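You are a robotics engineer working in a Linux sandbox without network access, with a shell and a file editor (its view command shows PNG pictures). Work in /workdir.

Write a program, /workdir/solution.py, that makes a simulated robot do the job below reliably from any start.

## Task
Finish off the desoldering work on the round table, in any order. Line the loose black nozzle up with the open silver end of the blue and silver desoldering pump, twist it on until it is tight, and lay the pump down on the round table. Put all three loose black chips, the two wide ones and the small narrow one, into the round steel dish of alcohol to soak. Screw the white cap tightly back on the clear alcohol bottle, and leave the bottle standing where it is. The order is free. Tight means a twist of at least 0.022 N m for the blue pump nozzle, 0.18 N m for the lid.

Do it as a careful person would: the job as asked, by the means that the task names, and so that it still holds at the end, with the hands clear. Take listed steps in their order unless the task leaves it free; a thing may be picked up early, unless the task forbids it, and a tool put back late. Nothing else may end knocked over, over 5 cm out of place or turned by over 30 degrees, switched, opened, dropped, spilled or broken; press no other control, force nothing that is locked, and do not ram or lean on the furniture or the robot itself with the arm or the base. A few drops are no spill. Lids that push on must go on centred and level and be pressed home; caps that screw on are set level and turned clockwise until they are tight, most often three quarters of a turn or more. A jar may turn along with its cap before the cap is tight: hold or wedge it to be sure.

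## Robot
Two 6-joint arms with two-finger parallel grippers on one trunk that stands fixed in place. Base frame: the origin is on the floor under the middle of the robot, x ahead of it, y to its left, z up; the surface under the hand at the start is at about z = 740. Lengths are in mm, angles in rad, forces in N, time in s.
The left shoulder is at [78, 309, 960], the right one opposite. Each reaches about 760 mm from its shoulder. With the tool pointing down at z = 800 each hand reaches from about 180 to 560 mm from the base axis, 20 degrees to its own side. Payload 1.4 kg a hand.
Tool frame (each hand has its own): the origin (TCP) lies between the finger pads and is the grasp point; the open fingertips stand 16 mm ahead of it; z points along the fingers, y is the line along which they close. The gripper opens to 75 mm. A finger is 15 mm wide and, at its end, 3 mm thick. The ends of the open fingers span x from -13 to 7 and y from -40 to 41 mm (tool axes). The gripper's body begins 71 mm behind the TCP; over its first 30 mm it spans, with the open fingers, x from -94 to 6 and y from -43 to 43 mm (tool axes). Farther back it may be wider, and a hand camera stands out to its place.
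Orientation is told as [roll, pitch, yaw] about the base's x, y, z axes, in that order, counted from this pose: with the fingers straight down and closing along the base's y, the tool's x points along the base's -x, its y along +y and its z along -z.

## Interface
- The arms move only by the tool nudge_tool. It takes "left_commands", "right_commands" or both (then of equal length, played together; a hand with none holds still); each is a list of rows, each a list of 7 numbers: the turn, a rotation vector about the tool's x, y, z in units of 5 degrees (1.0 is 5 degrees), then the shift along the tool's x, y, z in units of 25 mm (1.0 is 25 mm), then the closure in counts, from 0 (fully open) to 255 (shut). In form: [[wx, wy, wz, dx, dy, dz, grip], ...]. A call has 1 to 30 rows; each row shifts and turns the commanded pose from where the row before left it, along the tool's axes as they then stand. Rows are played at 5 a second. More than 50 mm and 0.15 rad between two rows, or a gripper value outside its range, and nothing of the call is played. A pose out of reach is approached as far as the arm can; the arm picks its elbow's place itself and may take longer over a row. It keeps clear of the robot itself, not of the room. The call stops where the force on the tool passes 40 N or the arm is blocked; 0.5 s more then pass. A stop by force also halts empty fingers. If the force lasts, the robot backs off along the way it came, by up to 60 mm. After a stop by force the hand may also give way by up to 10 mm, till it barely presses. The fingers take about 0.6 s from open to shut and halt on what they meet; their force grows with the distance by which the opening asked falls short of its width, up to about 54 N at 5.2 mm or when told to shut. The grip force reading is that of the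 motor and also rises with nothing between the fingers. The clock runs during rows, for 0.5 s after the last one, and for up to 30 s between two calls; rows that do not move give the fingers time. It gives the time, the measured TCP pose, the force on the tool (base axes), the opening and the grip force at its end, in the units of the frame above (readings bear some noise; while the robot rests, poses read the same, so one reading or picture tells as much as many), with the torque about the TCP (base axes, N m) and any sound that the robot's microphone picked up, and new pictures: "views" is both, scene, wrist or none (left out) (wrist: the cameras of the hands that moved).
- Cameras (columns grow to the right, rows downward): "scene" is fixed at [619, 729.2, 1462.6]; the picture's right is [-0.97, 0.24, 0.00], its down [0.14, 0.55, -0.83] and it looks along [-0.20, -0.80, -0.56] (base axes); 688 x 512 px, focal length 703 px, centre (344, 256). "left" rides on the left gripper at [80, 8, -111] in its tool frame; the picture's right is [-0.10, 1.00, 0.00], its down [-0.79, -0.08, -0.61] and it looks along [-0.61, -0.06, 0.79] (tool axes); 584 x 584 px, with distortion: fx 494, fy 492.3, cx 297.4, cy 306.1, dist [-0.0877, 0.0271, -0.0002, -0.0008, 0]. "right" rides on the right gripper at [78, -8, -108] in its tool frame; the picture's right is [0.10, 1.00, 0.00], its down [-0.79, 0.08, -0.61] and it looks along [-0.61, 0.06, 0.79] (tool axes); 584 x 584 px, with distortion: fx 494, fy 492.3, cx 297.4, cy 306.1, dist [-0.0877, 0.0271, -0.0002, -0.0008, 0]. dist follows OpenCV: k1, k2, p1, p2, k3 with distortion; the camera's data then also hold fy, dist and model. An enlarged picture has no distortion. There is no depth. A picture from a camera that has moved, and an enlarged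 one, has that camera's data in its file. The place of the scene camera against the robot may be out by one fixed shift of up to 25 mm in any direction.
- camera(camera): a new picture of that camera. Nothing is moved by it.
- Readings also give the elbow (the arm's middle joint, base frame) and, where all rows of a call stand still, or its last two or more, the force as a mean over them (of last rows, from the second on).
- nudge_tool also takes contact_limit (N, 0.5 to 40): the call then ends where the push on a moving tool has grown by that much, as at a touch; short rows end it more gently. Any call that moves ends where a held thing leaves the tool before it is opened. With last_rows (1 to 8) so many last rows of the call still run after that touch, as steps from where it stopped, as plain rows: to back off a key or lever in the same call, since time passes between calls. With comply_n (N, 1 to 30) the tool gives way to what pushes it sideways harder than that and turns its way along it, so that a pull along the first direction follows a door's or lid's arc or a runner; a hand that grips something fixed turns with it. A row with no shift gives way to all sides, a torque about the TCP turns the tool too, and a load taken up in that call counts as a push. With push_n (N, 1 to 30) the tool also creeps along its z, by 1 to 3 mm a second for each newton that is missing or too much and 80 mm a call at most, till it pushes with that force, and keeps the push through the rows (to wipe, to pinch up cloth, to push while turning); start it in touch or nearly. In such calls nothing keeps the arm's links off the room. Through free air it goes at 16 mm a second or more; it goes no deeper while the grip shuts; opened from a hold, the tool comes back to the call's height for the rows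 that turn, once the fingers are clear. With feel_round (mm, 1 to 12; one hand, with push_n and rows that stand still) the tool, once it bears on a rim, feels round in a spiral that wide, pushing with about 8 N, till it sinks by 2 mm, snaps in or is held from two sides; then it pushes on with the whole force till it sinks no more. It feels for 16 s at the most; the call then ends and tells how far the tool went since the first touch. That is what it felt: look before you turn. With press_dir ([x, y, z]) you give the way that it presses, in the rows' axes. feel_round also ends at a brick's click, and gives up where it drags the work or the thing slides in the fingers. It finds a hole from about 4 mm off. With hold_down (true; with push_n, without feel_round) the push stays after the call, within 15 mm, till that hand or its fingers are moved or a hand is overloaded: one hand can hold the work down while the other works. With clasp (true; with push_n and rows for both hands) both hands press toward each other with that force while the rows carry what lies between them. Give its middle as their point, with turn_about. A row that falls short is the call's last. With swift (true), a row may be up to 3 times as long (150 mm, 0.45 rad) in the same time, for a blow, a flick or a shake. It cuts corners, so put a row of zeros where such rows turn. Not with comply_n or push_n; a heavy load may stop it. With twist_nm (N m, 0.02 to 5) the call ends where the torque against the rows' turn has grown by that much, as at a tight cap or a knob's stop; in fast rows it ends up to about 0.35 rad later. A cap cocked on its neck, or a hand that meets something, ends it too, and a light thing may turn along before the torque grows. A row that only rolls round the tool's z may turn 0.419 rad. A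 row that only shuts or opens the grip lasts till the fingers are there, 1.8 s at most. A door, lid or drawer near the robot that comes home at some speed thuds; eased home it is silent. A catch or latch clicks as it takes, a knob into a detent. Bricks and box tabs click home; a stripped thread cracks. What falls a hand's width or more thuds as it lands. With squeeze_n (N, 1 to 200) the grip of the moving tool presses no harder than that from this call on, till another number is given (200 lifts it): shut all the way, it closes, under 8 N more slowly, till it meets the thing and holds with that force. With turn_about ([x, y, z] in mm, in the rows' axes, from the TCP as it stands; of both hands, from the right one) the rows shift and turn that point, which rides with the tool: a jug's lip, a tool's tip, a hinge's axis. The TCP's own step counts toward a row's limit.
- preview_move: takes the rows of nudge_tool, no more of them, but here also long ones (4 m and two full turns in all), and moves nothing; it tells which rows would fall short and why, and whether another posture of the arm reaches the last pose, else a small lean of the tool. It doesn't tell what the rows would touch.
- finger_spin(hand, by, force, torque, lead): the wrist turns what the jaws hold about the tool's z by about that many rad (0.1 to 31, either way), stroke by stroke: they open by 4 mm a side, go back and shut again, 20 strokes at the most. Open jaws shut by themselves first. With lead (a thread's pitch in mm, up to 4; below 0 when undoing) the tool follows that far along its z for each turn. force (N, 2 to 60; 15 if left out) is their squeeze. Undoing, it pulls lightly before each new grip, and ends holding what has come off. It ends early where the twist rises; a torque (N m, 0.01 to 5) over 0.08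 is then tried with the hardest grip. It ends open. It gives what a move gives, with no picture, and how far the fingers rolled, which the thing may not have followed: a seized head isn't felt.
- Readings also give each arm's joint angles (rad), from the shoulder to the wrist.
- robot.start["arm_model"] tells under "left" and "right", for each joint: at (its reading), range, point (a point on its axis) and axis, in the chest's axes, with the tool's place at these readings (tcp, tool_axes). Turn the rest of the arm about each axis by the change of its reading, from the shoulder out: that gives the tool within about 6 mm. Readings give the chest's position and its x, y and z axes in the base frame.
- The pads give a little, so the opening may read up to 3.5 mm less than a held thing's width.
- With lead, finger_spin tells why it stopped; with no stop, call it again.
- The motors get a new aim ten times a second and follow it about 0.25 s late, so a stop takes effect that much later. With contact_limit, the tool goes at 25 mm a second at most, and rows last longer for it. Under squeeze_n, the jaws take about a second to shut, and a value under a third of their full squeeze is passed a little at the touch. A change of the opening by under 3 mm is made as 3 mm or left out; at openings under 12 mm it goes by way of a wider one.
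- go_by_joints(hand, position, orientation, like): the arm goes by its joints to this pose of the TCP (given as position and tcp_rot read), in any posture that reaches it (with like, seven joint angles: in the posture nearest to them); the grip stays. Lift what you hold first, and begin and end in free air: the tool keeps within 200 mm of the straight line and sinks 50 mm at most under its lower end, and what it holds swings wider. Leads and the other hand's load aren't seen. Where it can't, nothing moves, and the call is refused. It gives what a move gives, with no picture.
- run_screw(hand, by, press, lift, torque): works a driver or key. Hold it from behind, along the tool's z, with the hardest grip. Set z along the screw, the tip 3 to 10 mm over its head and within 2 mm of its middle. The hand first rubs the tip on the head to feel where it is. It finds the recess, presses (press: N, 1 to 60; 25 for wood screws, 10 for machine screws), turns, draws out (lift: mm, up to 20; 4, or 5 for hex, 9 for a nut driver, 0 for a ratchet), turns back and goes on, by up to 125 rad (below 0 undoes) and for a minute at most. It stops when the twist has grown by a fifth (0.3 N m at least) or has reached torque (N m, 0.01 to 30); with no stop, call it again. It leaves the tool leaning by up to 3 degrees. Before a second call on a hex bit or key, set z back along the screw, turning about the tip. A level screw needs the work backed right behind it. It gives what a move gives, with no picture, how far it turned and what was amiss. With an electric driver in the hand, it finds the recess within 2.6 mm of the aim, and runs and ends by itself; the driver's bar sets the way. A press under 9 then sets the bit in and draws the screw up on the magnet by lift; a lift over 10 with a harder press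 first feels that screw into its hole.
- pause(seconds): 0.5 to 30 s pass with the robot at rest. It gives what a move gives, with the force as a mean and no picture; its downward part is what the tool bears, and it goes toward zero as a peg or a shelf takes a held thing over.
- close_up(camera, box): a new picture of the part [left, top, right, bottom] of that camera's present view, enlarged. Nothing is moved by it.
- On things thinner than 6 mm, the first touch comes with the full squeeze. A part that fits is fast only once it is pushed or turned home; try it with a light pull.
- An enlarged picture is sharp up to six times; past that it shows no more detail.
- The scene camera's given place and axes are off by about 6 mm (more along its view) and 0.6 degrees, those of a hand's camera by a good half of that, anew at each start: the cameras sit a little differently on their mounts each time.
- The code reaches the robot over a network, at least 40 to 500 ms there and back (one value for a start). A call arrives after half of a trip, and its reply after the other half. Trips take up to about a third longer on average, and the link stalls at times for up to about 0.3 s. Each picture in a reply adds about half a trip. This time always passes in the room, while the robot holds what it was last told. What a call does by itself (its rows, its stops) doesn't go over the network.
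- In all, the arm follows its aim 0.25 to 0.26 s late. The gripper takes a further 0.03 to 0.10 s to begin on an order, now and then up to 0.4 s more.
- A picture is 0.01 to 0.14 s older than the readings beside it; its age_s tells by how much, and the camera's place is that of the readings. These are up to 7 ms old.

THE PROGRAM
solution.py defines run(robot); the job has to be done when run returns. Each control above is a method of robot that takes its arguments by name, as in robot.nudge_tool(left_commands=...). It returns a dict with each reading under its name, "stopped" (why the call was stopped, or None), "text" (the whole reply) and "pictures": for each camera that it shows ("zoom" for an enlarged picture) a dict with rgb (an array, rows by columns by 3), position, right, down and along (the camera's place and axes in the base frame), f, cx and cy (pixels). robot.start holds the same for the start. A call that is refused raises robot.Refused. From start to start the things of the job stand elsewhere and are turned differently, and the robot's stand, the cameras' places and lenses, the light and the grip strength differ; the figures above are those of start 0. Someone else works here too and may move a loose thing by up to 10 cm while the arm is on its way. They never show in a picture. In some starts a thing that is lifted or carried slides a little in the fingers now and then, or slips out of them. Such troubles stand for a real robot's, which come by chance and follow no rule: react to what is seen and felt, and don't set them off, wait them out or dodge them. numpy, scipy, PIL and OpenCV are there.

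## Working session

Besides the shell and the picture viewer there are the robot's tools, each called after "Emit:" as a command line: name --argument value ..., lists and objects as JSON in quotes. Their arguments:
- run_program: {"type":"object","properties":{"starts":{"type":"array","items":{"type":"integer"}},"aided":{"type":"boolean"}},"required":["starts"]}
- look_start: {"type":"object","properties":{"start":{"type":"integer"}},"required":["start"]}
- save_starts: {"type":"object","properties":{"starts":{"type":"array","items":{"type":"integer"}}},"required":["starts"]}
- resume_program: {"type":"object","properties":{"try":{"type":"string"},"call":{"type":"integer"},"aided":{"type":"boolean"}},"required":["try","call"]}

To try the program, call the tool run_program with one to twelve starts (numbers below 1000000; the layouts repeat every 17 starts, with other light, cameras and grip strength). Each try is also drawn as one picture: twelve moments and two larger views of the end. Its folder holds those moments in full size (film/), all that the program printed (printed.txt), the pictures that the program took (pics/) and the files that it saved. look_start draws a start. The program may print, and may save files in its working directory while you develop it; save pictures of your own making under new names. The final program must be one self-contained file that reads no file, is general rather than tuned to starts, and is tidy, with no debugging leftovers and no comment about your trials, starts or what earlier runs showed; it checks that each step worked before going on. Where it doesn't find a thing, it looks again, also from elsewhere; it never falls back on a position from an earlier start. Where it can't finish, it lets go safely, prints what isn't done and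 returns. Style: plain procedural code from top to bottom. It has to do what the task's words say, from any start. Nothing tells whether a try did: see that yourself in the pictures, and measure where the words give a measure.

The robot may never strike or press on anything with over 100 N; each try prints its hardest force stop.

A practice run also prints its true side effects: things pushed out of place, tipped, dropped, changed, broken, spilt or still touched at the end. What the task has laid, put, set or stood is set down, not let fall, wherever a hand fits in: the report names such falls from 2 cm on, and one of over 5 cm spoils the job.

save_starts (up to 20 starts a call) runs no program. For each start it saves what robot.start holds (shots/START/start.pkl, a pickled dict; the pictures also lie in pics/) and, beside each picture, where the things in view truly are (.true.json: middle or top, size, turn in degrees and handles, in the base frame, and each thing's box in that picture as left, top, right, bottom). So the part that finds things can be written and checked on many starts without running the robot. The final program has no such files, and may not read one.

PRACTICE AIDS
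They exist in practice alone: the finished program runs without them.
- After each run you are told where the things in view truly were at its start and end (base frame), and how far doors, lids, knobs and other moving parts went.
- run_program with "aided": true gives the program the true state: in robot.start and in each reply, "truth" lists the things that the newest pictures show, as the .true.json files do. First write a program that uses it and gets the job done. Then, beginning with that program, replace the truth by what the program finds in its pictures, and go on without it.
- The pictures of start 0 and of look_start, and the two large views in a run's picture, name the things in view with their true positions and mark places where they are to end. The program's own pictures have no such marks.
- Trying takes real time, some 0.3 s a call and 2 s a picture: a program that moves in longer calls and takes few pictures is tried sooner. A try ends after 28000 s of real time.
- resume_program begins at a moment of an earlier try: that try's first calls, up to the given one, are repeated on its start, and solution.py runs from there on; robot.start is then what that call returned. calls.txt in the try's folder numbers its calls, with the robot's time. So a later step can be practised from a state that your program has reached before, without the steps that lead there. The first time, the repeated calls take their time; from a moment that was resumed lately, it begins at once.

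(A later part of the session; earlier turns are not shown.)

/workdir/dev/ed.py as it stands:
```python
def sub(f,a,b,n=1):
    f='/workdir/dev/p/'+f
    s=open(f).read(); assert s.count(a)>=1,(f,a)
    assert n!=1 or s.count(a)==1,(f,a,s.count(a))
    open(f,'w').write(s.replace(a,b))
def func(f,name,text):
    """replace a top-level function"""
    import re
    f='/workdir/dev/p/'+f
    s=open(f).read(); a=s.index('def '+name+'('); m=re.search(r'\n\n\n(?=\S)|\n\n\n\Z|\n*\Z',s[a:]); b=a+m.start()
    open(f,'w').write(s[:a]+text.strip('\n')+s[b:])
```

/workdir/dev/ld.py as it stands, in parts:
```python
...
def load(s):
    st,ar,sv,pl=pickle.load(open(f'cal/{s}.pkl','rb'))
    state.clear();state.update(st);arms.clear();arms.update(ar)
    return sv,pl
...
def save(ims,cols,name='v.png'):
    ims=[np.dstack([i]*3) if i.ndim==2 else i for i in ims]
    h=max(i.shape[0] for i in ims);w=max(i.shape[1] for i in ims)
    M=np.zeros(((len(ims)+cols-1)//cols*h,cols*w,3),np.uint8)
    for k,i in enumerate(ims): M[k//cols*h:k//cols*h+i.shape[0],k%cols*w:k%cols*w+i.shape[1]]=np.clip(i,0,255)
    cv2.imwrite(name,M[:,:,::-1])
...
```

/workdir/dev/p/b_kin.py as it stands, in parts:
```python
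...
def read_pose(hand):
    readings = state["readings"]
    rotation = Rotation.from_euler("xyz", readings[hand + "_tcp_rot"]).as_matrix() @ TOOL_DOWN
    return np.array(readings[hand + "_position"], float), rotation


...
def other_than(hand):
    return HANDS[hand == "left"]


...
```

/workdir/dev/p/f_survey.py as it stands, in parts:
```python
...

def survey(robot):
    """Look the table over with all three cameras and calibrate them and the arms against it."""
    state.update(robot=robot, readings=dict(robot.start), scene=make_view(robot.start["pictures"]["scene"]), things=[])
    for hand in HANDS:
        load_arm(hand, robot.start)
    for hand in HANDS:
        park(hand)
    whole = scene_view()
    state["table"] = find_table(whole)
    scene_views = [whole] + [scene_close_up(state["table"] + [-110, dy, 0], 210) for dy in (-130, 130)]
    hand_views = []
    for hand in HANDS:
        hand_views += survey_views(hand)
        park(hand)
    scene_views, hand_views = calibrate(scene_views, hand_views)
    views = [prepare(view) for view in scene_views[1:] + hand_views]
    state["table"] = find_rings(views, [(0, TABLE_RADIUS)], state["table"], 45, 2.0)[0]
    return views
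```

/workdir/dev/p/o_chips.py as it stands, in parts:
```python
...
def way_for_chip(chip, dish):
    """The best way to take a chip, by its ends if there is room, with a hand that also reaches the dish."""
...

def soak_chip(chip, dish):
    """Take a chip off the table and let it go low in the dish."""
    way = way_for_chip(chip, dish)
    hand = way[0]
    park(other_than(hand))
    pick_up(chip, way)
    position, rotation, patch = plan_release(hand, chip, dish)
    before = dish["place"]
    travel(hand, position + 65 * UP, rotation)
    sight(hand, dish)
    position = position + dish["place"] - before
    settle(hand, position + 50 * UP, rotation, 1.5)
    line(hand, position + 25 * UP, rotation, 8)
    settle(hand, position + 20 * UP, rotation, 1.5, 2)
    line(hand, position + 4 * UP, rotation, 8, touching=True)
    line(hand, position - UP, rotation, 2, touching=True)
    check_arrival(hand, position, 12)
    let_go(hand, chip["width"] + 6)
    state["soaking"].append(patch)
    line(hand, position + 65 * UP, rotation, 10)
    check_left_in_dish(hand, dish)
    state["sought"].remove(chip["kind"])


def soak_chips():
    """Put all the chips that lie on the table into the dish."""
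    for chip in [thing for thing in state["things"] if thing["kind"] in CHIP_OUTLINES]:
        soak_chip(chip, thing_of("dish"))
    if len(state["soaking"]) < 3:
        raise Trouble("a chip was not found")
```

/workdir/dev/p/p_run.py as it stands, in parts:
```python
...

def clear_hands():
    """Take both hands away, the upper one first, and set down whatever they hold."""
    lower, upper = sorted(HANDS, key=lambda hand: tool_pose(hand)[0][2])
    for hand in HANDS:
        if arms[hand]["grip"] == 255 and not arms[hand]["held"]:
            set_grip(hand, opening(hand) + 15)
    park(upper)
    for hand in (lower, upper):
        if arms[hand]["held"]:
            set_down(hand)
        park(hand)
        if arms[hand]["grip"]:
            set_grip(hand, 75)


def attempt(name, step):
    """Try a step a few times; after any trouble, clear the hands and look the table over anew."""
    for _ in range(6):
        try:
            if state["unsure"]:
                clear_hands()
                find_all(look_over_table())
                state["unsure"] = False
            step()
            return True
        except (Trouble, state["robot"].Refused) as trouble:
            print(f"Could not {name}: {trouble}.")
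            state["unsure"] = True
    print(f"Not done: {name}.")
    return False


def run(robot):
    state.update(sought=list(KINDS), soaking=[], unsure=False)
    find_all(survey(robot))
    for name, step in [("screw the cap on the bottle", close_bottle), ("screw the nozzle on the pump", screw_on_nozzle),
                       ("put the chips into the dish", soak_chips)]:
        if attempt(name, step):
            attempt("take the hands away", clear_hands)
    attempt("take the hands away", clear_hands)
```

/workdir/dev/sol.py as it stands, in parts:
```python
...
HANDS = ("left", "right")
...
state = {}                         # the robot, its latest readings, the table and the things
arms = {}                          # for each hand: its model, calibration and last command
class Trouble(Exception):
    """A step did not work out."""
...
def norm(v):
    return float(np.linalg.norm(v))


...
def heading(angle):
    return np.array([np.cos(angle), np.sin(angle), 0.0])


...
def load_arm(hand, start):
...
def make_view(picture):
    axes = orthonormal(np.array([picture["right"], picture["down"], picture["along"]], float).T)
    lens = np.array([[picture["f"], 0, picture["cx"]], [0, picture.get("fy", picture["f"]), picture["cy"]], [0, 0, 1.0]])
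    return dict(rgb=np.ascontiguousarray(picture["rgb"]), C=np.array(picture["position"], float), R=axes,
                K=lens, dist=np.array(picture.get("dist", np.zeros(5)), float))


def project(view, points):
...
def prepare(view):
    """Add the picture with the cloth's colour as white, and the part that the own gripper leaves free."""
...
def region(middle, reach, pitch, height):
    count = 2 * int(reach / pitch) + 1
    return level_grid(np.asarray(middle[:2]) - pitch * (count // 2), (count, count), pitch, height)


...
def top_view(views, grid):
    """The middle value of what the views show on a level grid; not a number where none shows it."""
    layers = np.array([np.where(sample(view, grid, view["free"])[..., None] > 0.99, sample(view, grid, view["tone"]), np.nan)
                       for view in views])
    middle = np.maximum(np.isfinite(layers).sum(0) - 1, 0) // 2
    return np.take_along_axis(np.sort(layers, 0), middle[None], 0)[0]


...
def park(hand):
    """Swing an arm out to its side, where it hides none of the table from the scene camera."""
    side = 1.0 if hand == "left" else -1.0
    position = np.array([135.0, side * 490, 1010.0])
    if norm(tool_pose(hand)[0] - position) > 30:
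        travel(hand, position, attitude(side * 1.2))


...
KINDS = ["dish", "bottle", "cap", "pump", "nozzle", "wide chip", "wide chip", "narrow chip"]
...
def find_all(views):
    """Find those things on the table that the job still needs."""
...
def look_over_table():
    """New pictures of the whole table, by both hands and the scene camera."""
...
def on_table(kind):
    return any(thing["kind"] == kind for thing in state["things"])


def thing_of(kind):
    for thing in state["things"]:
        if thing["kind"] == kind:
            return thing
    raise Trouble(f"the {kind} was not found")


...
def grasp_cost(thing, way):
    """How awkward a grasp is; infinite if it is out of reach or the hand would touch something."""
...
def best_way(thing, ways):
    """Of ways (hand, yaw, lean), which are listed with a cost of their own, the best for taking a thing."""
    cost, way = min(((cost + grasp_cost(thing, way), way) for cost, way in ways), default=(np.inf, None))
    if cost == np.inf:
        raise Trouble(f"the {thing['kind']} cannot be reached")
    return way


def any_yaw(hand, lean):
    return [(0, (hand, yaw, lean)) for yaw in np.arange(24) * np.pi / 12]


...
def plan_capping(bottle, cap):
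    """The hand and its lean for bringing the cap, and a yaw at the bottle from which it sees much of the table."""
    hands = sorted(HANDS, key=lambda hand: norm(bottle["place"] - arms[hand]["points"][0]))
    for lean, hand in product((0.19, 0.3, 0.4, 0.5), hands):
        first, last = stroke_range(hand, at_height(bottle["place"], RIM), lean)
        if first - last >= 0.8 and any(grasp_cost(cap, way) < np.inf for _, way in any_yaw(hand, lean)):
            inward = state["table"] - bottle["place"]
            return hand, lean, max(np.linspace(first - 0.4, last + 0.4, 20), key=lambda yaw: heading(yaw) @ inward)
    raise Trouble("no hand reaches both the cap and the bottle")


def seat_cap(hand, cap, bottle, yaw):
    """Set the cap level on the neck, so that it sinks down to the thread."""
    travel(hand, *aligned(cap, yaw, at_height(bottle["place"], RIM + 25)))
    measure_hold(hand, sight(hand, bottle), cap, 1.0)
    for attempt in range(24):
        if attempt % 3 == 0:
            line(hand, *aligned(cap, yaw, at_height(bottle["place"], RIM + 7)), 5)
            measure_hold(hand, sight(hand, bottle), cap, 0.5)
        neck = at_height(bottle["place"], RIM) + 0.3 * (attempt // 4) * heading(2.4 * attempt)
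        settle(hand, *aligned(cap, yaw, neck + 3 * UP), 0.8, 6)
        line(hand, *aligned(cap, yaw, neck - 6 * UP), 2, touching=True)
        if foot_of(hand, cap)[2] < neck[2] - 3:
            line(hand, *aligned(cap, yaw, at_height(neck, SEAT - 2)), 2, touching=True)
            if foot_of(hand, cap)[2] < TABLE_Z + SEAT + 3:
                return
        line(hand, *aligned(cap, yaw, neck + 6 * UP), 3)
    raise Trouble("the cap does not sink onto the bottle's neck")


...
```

Emit:
run_program --starts '[2,5,9,12]' --aided true

```text
start 2: the program ran to its end; ended at 288 s after 132 calls; force stops 0; side effects: pump/cap was dropped, not set down; alcohol bottle/cap was dropped, not set down; picture: runs/029_start2/film.png
truly, at the start (base frame, mm): alcohol bottle middle [402.0, 195.0, 806.0], turned 1.0 degrees; salvaged KVM3618T driver chip middle [372.0, -81.0, 742.0], turned 101.0 degrees; wash dish middle [481.0, -99.0, 763.0], turned -45.0 degrees; salvaged KVM3618 driver chip middle [408.0, -202.0, 742.0], turned -112.0 degrees; logic chip middle [383.0, -3.0, 743.0], turned -127.0 degrees; blue desoldering pump middle [348.0, 21.0, 750.0], turned -52.0 degrees; round table top [495.0, 0.0, 740.0], turned -45.0 degrees; blue pump nozzle middle [297.0, -85.0, 753.0], turned -45.0 degrees; blue pump release button middle [360.0, 30.0, 761.0], slid to -0.0 (shut 0.0, open 2.0); lid middle [255.0, 71.0, 748.0], turned -45.0 degrees; blue pump plunger middle [399.0, 60.0, 753.0], slid to -0.0 (shut 0.0, open 26.0); blue soldering iron middle [588.0, -197.0, 755.0], turned -97.0 degrees; white pocket screwdriver middle [615.0, -74.0, 746.0], turned 174.0 degrees; newspaper middle [586.0, 100.0, 744.0], its own corners [[427.0, 76.0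, 740.0], [454.0, 46.0, 740.0], [652.0, 227.0, 740.0], [626.0, 256.0, 740.0]], 57% lying open
truly, at the end (base frame, mm): alcohol bottle middle [402.0, 195.0, 806.0], turned 1.0 degrees; salvaged KVM3618T driver chip middle [395.0, -98.0, 742.0], turned 28.0 degrees; wash dish middle [481.0, -99.0, 763.0], turned -45.0 degrees; salvaged KVM3618 driver chip middle [408.0, -202.0, 742.0], turned -112.0 degrees; logic chip middle [458.0, -46.0, 744.0], turned -124.0 degrees; blue desoldering pump middle [348.0, 21.0, 750.0], turned -52.0 degrees; round table top [495.0, 0.0, 740.0], turned -45.0 degrees
truly, parts that move: blue pump release button slides from 0 (shut) to 2 (open) mm: -0 at the start, -0 to -0 on the way, -0 at the end; blue pump plunger slides from 0 (shut) to 26 (open) mm: -0 at the start, -0 to -0 on the way, -0 at the end
wide chip [('ver chip', [395.0, -98.0, 742.0], 28.0, 180), ('ver chip', [408.0, -202.0, 742.0], -112.0, 0), ('gic chip', [383.0, -3.0, 743.0], -127.0, 0)]
narrow chip [('ver chip', [395.0, -98.0, 742.0], 28.0, 180), ('ver chip', [408.0, -202.0, 742.0], -112.0, 0), ('gic chip', [458.0, -46.0, 744.0], -124.0, 90)]
nozzle [('p nozzle', [405.0, -136.0, 753.0], -48.0, 0)]
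cap [('lid', [501.0, 161.0, 748.0], -96.0, 1)]
[('dish', '[475.2,-87.1,740.0]', 0.0, 0.73), ('bottle', '[389.0,203.6,740.0]', 0.0, 0.53), ('cap', '[489.1,172.8,740.0]', 0.0, 0.71), ('pump', '[339.2,31.2,740.0]', 0.63, 0.68), ('nozzle', '[398.6,-126.2,740.0]', 0.0, 0.84), ('wide chip', '[408.2,-192.7,740.0]', 4.37, 0.86), ('wide chip', '[390.5,-91.3,740.0]', 3.67, 0.69), ('narrow chip', '[449.2,-33.9,740.0]', 0.97, 0.92)]

start 5: the program crashed; ended at 119 s after 52 calls; force stops 0; side effects: none; picture: runs/029_start5/film.png
truly, at the start (base frame, mm): alcohol bottle middle [449.0, 230.0, 806.0], turned -18.0 degrees; salvaged KVM3618T driver chip middle [506.0, -222.0, 742.0], turned -103.0 degrees; wash dish middle [437.0, -18.0, 763.0], turned -132.0 degrees; salvaged KVM3618 driver chip middle [470.0, -181.0, 742.0], turned 121.0 degrees; logic chip middle [476.0, -128.0, 743.0], turned 124.0 degrees; blue desoldering pump middle [384.0, 56.0, 750.0], turned -52.0 degrees; round table top [530.0, 35.0, 740.0], turned -45.0 degrees; blue pump nozzle middle [332.0, -49.0, 753.0], turned -45.0 degrees; blue pump release button middle [395.0, 65.0, 761.0], slid to -0.0 (shut 0.0, open 2.0); lid middle [290.0, 106.0, 748.0], turned -45.0 degrees; blue pump plunger middle [434.0, 95.0, 753.0], slid to -0.0 (shut 0.0, open 26.0); blue soldering iron middle [624.0, -161.0, 755.0], turned -97.0 degrees; white pocket screwdriver middle [650.0, -39.0, 746.0], turned 174.0 degrees
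truly, at the end (base frame, mm): alcohol bottle middle [449.0, 230.0, 806.0], turned -18.0 degrees; salvaged KVM3618T driver chip middle [506.0, -222.0, 742.0], turned -103.0 degrees; wash dish middle [437.0, -18.0, 763.0], turned -132.0 degrees; salvaged KVM3618 driver chip middle [455.0, -113.0, 742.0], turned -24.0 degrees; logic chip middle [485.0, -135.0, 743.0], turned 122.0 degrees; blue desoldering pump middle [384.0, 56.0, 750.0], turned -52.0 degrees; round table top [530.0, 35.0, 740.0], turned -45.0 degrees; blue pump nozzle middle [332.0, -49.0, 753.0], turned -45.0 degrees; blue soldering iron middle [624.0, -161.0, 755.0], turned -97.0 degrees; white pocket screwdriver middle [650.0, -39.0, 746.0], turned 174.0 degrees; blue pump release button middle [395.0, 65.0, 761.0], slid to -0.0 (shut 0.0, open 2.0); blue pump plunger middle [434.0, 95.0, 753.0], slid to -0.0 (shut 0.0, open 26.0); set square middle [731.0, 3.0, 741.0], turned -45.0 degrees; lid middle [290.0, 106.0, 748.0], turned -45.0 degrees; newspaper middle [621.0, 135.0, 744.0], its own corners [[462.0, 112.0, 740.0], [489.0, 82.0, 740.0], [687.0, 262.0, 740.0], [661.0, 291.0, 740.0]], 57% lying open; blue iron cord middle [753.0, -308.0, 744.0]
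truly, parts that move: blue pump release button slides from 0 (shut) to 2 (open) mm: -0 at the start, -0 to -0 on the way, -0 at the end; blue pump plunger slides from 0 (shut) to 26 (open) mm: -0 at the start, -0 to -0 on the way, -0 at the end
wide chip [('ver chip', [506.0, -222.0, 742.0], -103.0, 0), ('ver chip', [455.0, -113.0, 742.0], -24.0, 180), ('gic chip', [485.0, -135.0, 743.0], 122.0, 0)]
Traceback (most recent call last):
  File "solution.py", line 1799, in run
    try: _run(robot)
         ~~~~^^^^^^^
  File "solution.py", line 1820, in _run
    way=way_for_chip(chip,dish); hand=way[0]; pick_up(chip,way)
                                              ~~~~~~~^^^^^^^^^^
  File "solution.py", line 1768, in g
    try: r=f(*a,**k)
           ~^^^^^^^^
  File "solution.py", line 1160, in pick_up
    sight(hand, thing)
    ~~~~~^^^^^^^^^^^^^
  File "solution.py", line 1095, in sight
    raise Trouble(f"the {kind} is not where it was")
<run_path>.Trouble: the narrow chip is not where it was

start 9: the program ran to its end; ended at 291 s after 137 calls; force stops 0; side effects: pump/cap was dropped, not set down; alcohol bottle/cap was dropped, not set down; picture: runs/029_start9/film.png
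truly, at the start (base frame, mm): alcohol bottle middle [422.0, 192.0, 806.0], turned -84.0 degrees; salvaged KVM3618T driver chip middle [390.0, -36.0, 742.0], turned 1.0 degrees; wash dish middle [516.0, -63.0, 763.0], turned -45.0 degrees; salvaged KVM3618 driver chip middle [375.0, -106.0, 742.0], turned -79.0 degrees; logic chip middle [448.0, -23.0, 743.0], turned 6.0 degrees; blue desoldering pump middle [384.0, 56.0, 750.0], turned -52.0 degrees; round table top [530.0, 36.0, 740.0], turned -45.0 degrees; lid middle [290.0, 106.0, 748.0], turned -45.0 degrees; blue pump release button middle [395.0, 65.0, 761.0], slid to -0.0 (shut 0.0, open 2.0); blue pump nozzle middle [332.0, -49.0, 753.0], turned -45.0 degrees; blue pump plunger middle [434.0, 95.0, 753.0], slid to -0.0 (shut 0.0, open 26.0); newspaper middle [621.0, 136.0, 744.0], its own corners [[462.0, 112.0, 740.0], [489.0, 82.0, 740.0], [687.0, 262.0, 740.0], [661.0, 291.0, 740.0]], 57% lying open
truly, at the end (base frame, mm): alcohol bottle middle [422.0, 192.0, 806.0], turned -84.0 degrees; salvaged KVM3618T driver chip middle [421.0, -58.0, 742.0], turned 122.0 degrees; wash dish middle [516.0, -63.0, 763.0], turned -45.0 degrees; salvaged KVM3618 driver chip middle [375.0, -106.0, 742.0], turned -79.0 degrees; logic chip middle [477.0, -24.0, 743.0], turned 60.0 degrees; blue desoldering pump middle [384.0, 56.0, 750.0], turned -52.0 degrees; round table top [530.0, 36.0, 740.0], turned -45.0 degrees
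truly, parts that move: blue pump release button slides from 0 (shut) to 2 (open) mm: -0 at the start, -0 to -0 on the way, -0 at the end; blue pump plunger slides from 0 (shut) to 26 (open) mm: -0 at the start, -0 to -0 on the way, -0 at the end
wide chip [('ver chip', [421.0, -58.0, 742.0], 122.0, 180), ('ver chip', [375.0, -106.0, 742.0], -79.0, 0), ('gic chip', [448.0, -23.0, 743.0], 6.0, 0)]
narrow chip [('ver chip', [421.0, -58.0, 742.0], 122.0, 180), ('ver chip', [375.0, -106.0, 742.0], -79.0, 0), ('gic chip', [477.0, -24.0, 743.0], 60.0, 180)]
nozzle [('p nozzle', [405.0, -123.0, 753.0], -48.0, 0)]
cap [('lid', [495.0, 186.0, 748.0], -125.0, 180)]
[('dish', '[510.5,-68.8,740.0]', 0.0, 0.68), ('bottle', '[418.4,186.9,740.0]', 0.0, 0.48), ('cap', '[491.2,180.5,740.0]', 0.0, 0.71), ('pump', '[380.2,53.8,740.0]', 0.63, 0.75), ('nozzle', '[397.4,-126.2,740.0]', 0.0, 0.94), ('wide chip', '[417.3,-61.5,740.0]', 5.28, 0.82), ('wide chip', '[372.0,-109.7,740.0]', 4.89, 0.74), ('narrow chip', '[471.5,-29.2,740.0]', 1.05, 0.8)]

start 12: the program ran to its end; ended at 278 s after 129 calls; force stops 0; side effects: pump/cap tipped; alcohol bottle/cap was dropped, not set down; pump/cap was dropped, not set down; picture: runs/029_start12/film.png
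truly, at the start (base frame, mm): alcohol bottle middle [473.0, 158.0, 806.0], turned -89.0 degrees; salvaged KVM3618T driver chip middle [423.0, -198.0, 742.0], turned -39.0 degrees; wash dish middle [490.0, -101.0, 763.0], turned 24.0 degrees; salvaged KVM3618 driver chip middle [452.0, -245.0, 742.0], turned -88.0 degrees; logic chip middle [385.0, -139.0, 743.0], turned 55.0 degrees; blue desoldering pump middle [384.0, -14.0, 750.0], turned -52.0 degrees; round table top [530.0, -35.0, 740.0], turned -45.0 degrees; blue pump nozzle middle [332.0, -120.0, 753.0], turned -45.0 degrees; blue pump release button middle [395.0, -6.0, 761.0], slid to -0.0 (shut 0.0, open 2.0); lid middle [290.0, 35.0, 748.0], turned -45.0 degrees; blue pump plunger middle [434.0, 24.0, 753.0], slid to -0.0 (shut 0.0, open 26.0); blue soldering iron middle [624.0, -232.0, 755.0], turned -97.0 degrees; white pocket screwdriver middle [650.0, -110.0, 746.0], turned 174.0 degrees
truly, at the end (base frame, mm): alcohol bottle middle [473.0, 158.0, 806.0], turned -89.0 degrees; salvaged KVM3618T driver chip middle [461.0, -153.0, 742.0], turned -44.0 degrees; wash dish middle [490.0, -101.0, 763.0], turned 24.0 degrees; salvaged KVM3618 driver chip middle [452.0, -245.0, 742.0], turned -88.0 degrees; logic chip middle [408.0, -145.0, 744.0], turned 130.0 degrees; blue desoldering pump middle [384.0, -14.0, 750.0], turned -52.0 degrees; round table top [530.0, -35.0, 740.0], turned -45.0 degrees
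truly, parts that move: blue pump release button slides from 0 (shut) to 2 (open) mm: -0 at the start, -0 to -0 on the way, -0 at the end; blue pump plunger slides from 0 (shut) to 26 (open) mm: -0 at the start, -0 to -0 on the way, -0 at the end
wide chip [('ver chip', [461.0, -153.0, 742.0], -44.0, 180), ('ver chip', [452.0, -245.0, 742.0], -88.0, 0), ('gic chip', [385.0, -139.0, 743.0], 55.0, 0)]
narrow chip [('ver chip', [461.0, -153.0, 742.0], -44.0, 180), ('ver chip', [452.0, -245.0, 742.0], -88.0, 0), ('gic chip', [408.0, -145.0, 744.0], 130.0, 90)]
nozzle [('p nozzle', [434.0, -102.0, 747.0], -60.0, 110)]
cap [('lid', [576.0, 74.0, 749.0], -168.0, 179)]
[('dish', '[495.1,-99.8,740.0]', 0.0, 0.68), ('bottle', '[477.5,158.2,740.0]', 0.0, 0.5), ('cap', '[580.8,74.6,740.0]', 0.0, 0.62), ('pump', '[389.9,-14.2,740.0]', 0.67, 0.73), ('wide chip', '[460.9,-243.2,740.0]', 4.75, 0.81), ('wide chip', '[464.4,-153.7,740.0]', 2.4, 0.7)]
```

```bash
cd /workdir/dev; cat >> ld.py <<'E'
def loadviews(run,name='views.pkl'):
    st,ar,views=pickle.load(open(f'../runs/{run}/{name}','rb')); state.clear(); state.update(st); arms.clear(); arms.update(ar)
    return [prepare(v) for v in views]
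def crop(v,point,reach,size=150):
    p=project(v,np.array(point,float)); half=reach*v['K'][0,0]/norm(point-v['C'])
    if not(0<p[0]<v['rgb'].shape[1] and 0<p[1]<v['rgb'].shape[0]): return None
    M=np.array([[size/2/half,0,size/2-p[0]*size/2/half],[0,size/2/half,size/2-p[1]*size/2/half]])
    return cv2.warpAffine(v['rgb'],M,(size,size),flags=cv2.INTER_CUBIC)
E
cat > t63.py <<'E'
from ld import *
ims=[]
for run,pts in [('029_start2',[(489,173,748),(449,-34,744)]),('029_start9',[(491,180,748),(417,-61,742),(471,-29,744)]),('029_start12',[(581,75,748),(439,-102,747),(413,-145,744)])]:
    views=loadviews(run)
    for p in pts:
        c=[crop(v,np.array(p,float),28) for v in views]; c=[x for x in c if x is not None][-7:]
        g=region(np.array(p,float),28,56/150,p[2]-740); t=np.nan_to_num(top_view(views,g))*180
        c=c+[np.zeros((150,150,3))]*(7-len(c))+[t[:150,:150]]
        ims+=c
save(ims,8)
E
python3 t63.py
```

```text
(no output)
```

View /workdir/dev/v.png

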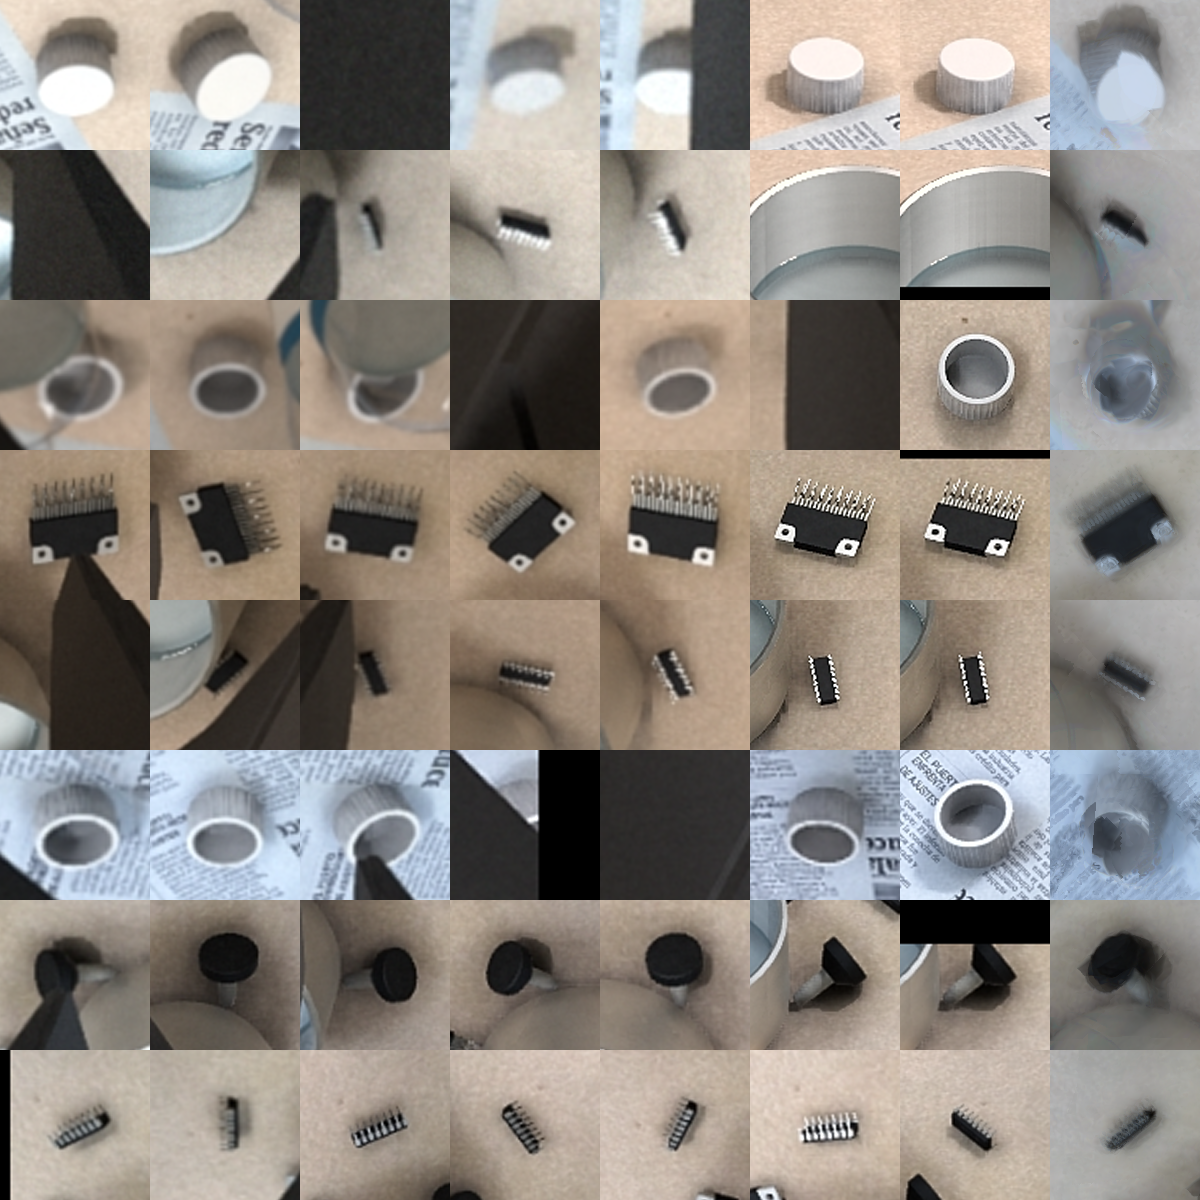

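```bash
cd /workdir/dev; cat > e1.py <<'E'
from ed import *
import re
s=open('p/p_run.py').read()
a=s.index('def attempt(')
s=s[:a]+'''def attempt(name, step):
    """Try a step.  After any trouble, the hands are cleared and the table is looked over anew before the next one."""
    try:
        if not state["calibrated"]:
            find_all(survey())
            state["calibrated"] = True
        elif state["unsure"]:
            clear_hands()
            find_all(look_over_table())
        state["unsure"] = False
        step()
    except (Trouble, state["robot"].Refused, ValueError, IndexError, cv2.error) as trouble:
        print(f"Could not {name}: {trouble}.")
        state["unsure"] = True
    return not state["unsure"]


def run(robot):
    state.update(robot=robot, readings=dict(robot.start), sought=list(KINDS), soaking=[], calibrated=False, unsure=False)
    steps = [("screw the cap on the bottle", close_bottle), ("screw the nozzle on the pump", screw_on_nozzle),
             ("put a wide chip into the dish", soak_wide_chip), ("put a wide chip into the dish", soak_wide_chip),
             ("put the narrow chip into the dish", soak_narrow_chip)]
    for _ in range(ROUNDS):
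        steps = [(name, step) for name, step in steps if not attempt(name, step)]
    for _ in range(ROUNDS):
        try:
            clear_hands()
            break
        except (Trouble, robot.Refused) as trouble:
            print(f"Could not take the hands away: {trouble}.")
    for name, _ in steps:
        print(f"Not done: {name}.")


'''
s=s.replace('def clear_hands():','ROUNDS = 6                         # how often a step is tried\n\n\ndef clear_hands():')
open('p/p_run.py','w').write(s)
sub('f_survey.py','''def survey(robot):''','def survey():')
sub('f_survey.py','''    state.update(robot=robot, readings=dict(robot.start), scene=make_view(robot.start["pictures"]["scene"]), things=[])
    for hand in HANDS:
        load_arm(hand, robot.start)
''','''    start = state["robot"].start
    state.update(scene=make_view(start["pictures"]["scene"]), things=[])
    for hand in HANDS:
        load_arm(hand, start)
''')
E
python3 e1.py; grep -n "read_pose\|def load_arm" p/*.py
```

```text
p/b_kin.py:3:def load_arm(hand, start):
p/b_kin.py:8:    position, rotation = read_pose(hand)
p/b_kin.py:90:def read_pose(hand):
p/b_kin.py:99:    return solve_joints(hand, *read_pose(hand), q, chain, steps=2)[0]
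```

```bash
cd /workdir/dev; cat > e2.py <<'E'
from ed import *
sub('p_run.py','''        elif state["unsure"]:
            clear_hands()
            find_all(look_over_table())
''','''        else:
            clear_hands()
            if state["unsure"]:
                find_all(look_over_table())
''')
sub('p_run.py','''    """Try a step.  After any trouble, the hands are cleared and the table is looked over anew before the next one."""''',
 '''    """Try a step, beginning with the hands clear and, after any trouble, with a new look over the table."""''')
sub('p_run.py','''("put a wide chip into the dish", soak_wide_chip), ("put a wide chip into the dish", soak_wide_chip),
             ("put the narrow chip into the dish", soak_narrow_chip)]''','''("put a wide chip into the dish", soak_wide_chip), ("put a wide chip into the dish", soak_wide_chip),
             ("put the narrow chip into the dish", soak_narrow_chip)]''')
sub('b_kin.py','position, rotation = read_pose(hand)\n','position, rotation = read_pose(hand, start)\n')
sub('b_kin.py','''def read_pose(hand):
    readings = state["readings"]
''','''def read_pose(hand, readings):
''')
sub('b_kin.py','*read_pose(hand), q,','*read_pose(hand, state["readings"]), q,')
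func('o_chips.py','soak_chips','''
def soak_wide_chip():
    soak_chip("wide chip")


def soak_narrow_chip():
    soak_chip("narrow chip")
''')
sub('o_chips.py','''def soak_chip(chip, dish):
    """Take a chip off the table and let it go low in the dish."""
    way = way_for_chip(chip, dish)
    hand = way[0]
    park(other_than(hand))
''','''def soak_chip(kind):
    """Take a chip off the table and let it go low in the dish."""
    dish = thing_of("dish")
    chip, way = best_way([(cost, chip, way) for chip in things_of(kind) for cost, way in chip_ways(chip, dish)])
    hand = way[0]
''')
E
grep -n "best_way\|thing_of\|on_table\|way_for_chip" p/*.py
```

```text
p/j_look.py:51:def on_table(kind):
p/j_look.py:55:def thing_of(kind):
p/k_pick.py:41:def best_way(thing, ways):
p/m_cap.py:43:    bottle, cap = thing_of("bottle"), thing_of("cap")
p/m_cap.py:45:    pick_up(cap, best_way(cap, any_yaw(hand, lean)))
p/m_cap.py:102:    bottle = thing_of("bottle")
p/m_cap.py:131:    if on_table("cap"):
p/n_nozzle.py:125:    pump = thing_of("pump")
p/n_nozzle.py:126:    way = best_way(pump, [(20 * abs(skew), (hand, np.pi + skew, 0.0)) for hand in HANDS for skew in (0, -0.12, 0.12, -0.24, 0.24)])
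p/n_nozzle.py:130:    if on_table("nozzle"):
p/n_nozzle.py:131:        pick_up(thing_of("nozzle"), best_way(thing_of("nozzle"), any_yaw(turner, NOZZLE_LEAN)))
p/o_chips.py:15:def way_for_chip(chip, dish):
p/o_chips.py:19:    return best_way(chip, [(cost + 15 * abs(lean - 0.25) + 30 * abs(skew), (hand, yaw + skew, lean))
p/o_chips.py:67:    way = way_for_chip(chip, dish)
p/o_chips.py:92:        soak_chip(chip, thing_of("dish"))
p/y_log.py:46:watch('find',lambda r,*a,**k:'',False); watch('refine_flat',lambda r,v,t,*a,**k:f"d={short(r['place']-t['place'])} dyaw={r['yaw']-t['yaw']:.2f}" if len(v)==1 else 'SKIP',False); watch('best_way'); watch('plan_capping',args=False); watch('plan_meeting'); watch('set_down'); watch('stroke_range')
```

```bash
cd /workdir/dev; cat > e2.py <<'E'
from ed import *
sub('p_run.py','''        elif state["unsure"]:
            clear_hands()
            find_all(look_over_table())
''','''        else:
            clear_hands()
            if state["unsure"]:
                find_all(look_over_table())
''')
sub('p_run.py','''    """Try a step.  After any trouble, the hands are cleared and the table is looked over anew before the next one."""''',
 '''    """Try a step, beginning with the hands clear and, after any trouble, with a new look over the table."""''')
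sub('b_kin.py','position, rotation = read_pose(hand)\n','position, rotation = read_pose(hand, start)\n')
sub('b_kin.py','''def read_pose(hand):
    readings = state["readings"]
''','''def read_pose(hand, readings):
''')
sub('b_kin.py','*read_pose(hand), q,','*read_pose(hand, state["readings"]), q,')
func('o_chips.py','soak_chips','''
def soak_wide_chip():
    soak_chip("wide chip")


def soak_narrow_chip():
    soak_chip("narrow chip")
''')
func('o_chips.py','way_for_chip','''
def chip_ways(chip, dish):
    """The ways to take a chip, best by its ends, with a hand that also reaches the dish; and their costs."""
    sides = [(0, -np.pi / 2), (0, np.pi / 2)] + ([(12, 0.0), (12, np.pi)] if chip["kind"] == "narrow chip" else [])
    leans = (-0.2, 0.0, 0.25, 0.4, 0.55, 0.7)
    return [(cost + 15 * abs(lean - 0.25) + 30 * abs(skew), (hand, yaw + skew, lean))
            for hand, (cost, yaw), lean, skew in product(HANDS, sides, leans, (0, -0.25, 0.25))
            if norm((dish["place"] - arms[hand]["points"][0])[:2]) < 490 + 170 * (lean + 0.15)]
''')
sub('o_chips.py','''def soak_chip(chip, dish):
    """Take a chip off the table and let it go low in the dish."""
    way = way_for_chip(chip, dish)
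    hand = way[0]
    park(other_than(hand))
''','''def soak_chip(kind):
    """Take the handiest chip of a kind off the table and let it go low in the dish."""
    dish = thing_of("dish")
    chip = min(things_of(kind), key=lambda chip: cheapest(chip, chip_ways(chip, dish))[0])
    way = best_way(chip, chip_ways(chip, dish))
    hand = way[0]
''')
func('k_pick.py','best_way','''
def cheapest(thing, ways):
    """Of ways (hand, yaw, lean), which are listed with a cost of their own, the least whole cost and its way."""
    return min(((cost + grasp_cost(thing, way), way) for cost, way in ways), default=(np.inf, None))


def best_way(thing, ways):
    cost, way = cheapest(thing, ways)
    if cost == np.inf:
        raise Trouble(f"the {thing['kind']} cannot be reached")
    return way
''')
func('j_look.py','thing_of','''
def things_of(kind):
    if not on_table(kind):
        raise Trouble(f"the {kind} was not found")
    return [thing for thing in state["things"] if thing["kind"] == kind]


def thing_of(kind):
    return things_of(kind)[0]
''')
sub('m_cap.py','any(grasp_cost(cap, way) < np.inf for _, way in any_yaw(hand, lean))','cheapest(cap, any_yaw(hand, lean))[0] < np.inf')
sub('m_cap.py','for attempt in range(24):\n        if attempt % 3 == 0:','for trial in range(36):\n        if trial % 3 == 0:')
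sub('m_cap.py','0.3 * (attempt // 4) * heading(2.4 * attempt)','0.25 * (trial // 5) * heading(2.4 * trial)')
E
python3 e2.py; ./build.sh; python3 undefined.py sol.py; tail -45 p/p_run.py
```

```text
undefined set()
unused set()
            set_grip(hand, opening(hand) + 15)
    park(upper)
    for hand in (lower, upper):
        if arms[hand]["held"]:
            set_down(hand)
        park(hand)
        if arms[hand]["grip"]:
            set_grip(hand, 75)


def attempt(name, step):
    """Try a step, beginning with the hands clear and, after any trouble, with a new look over the table."""
    try:
        if not state["calibrated"]:
            find_all(survey())
            state["calibrated"] = True
        else:
            clear_hands()
            if state["unsure"]:
                find_all(look_over_table())
        state["unsure"] = False
        step()
    except (Trouble, state["robot"].Refused, ValueError, IndexError, cv2.error) as trouble:
        print(f"Could not {name}: {trouble}.")
        state["unsure"] = True
    return not state["unsure"]


def run(robot):
    state.update(robot=robot, readings=dict(robot.start), sought=list(KINDS), soaking=[], calibrated=False, unsure=False)
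    steps = [("screw the cap on the bottle", close_bottle), ("screw the nozzle on the pump", screw_on_nozzle),
             ("put a wide chip into the dish", soak_wide_chip), ("put a wide chip into the dish", soak_wide_chip),
             ("put the narrow chip into the dish", soak_narrow_chip)]
    for _ in range(ROUNDS):
        steps = [(name, step) for name, step in steps if not attempt(name, step)]
    for _ in range(ROUNDS):
        try:
            clear_hands()
            break
        except (Trouble, robot.Refused) as trouble:
            print(f"Could not take the hands away: {trouble}.")
    for name, _ in steps:
        print(f"Not done: {name}.")
```

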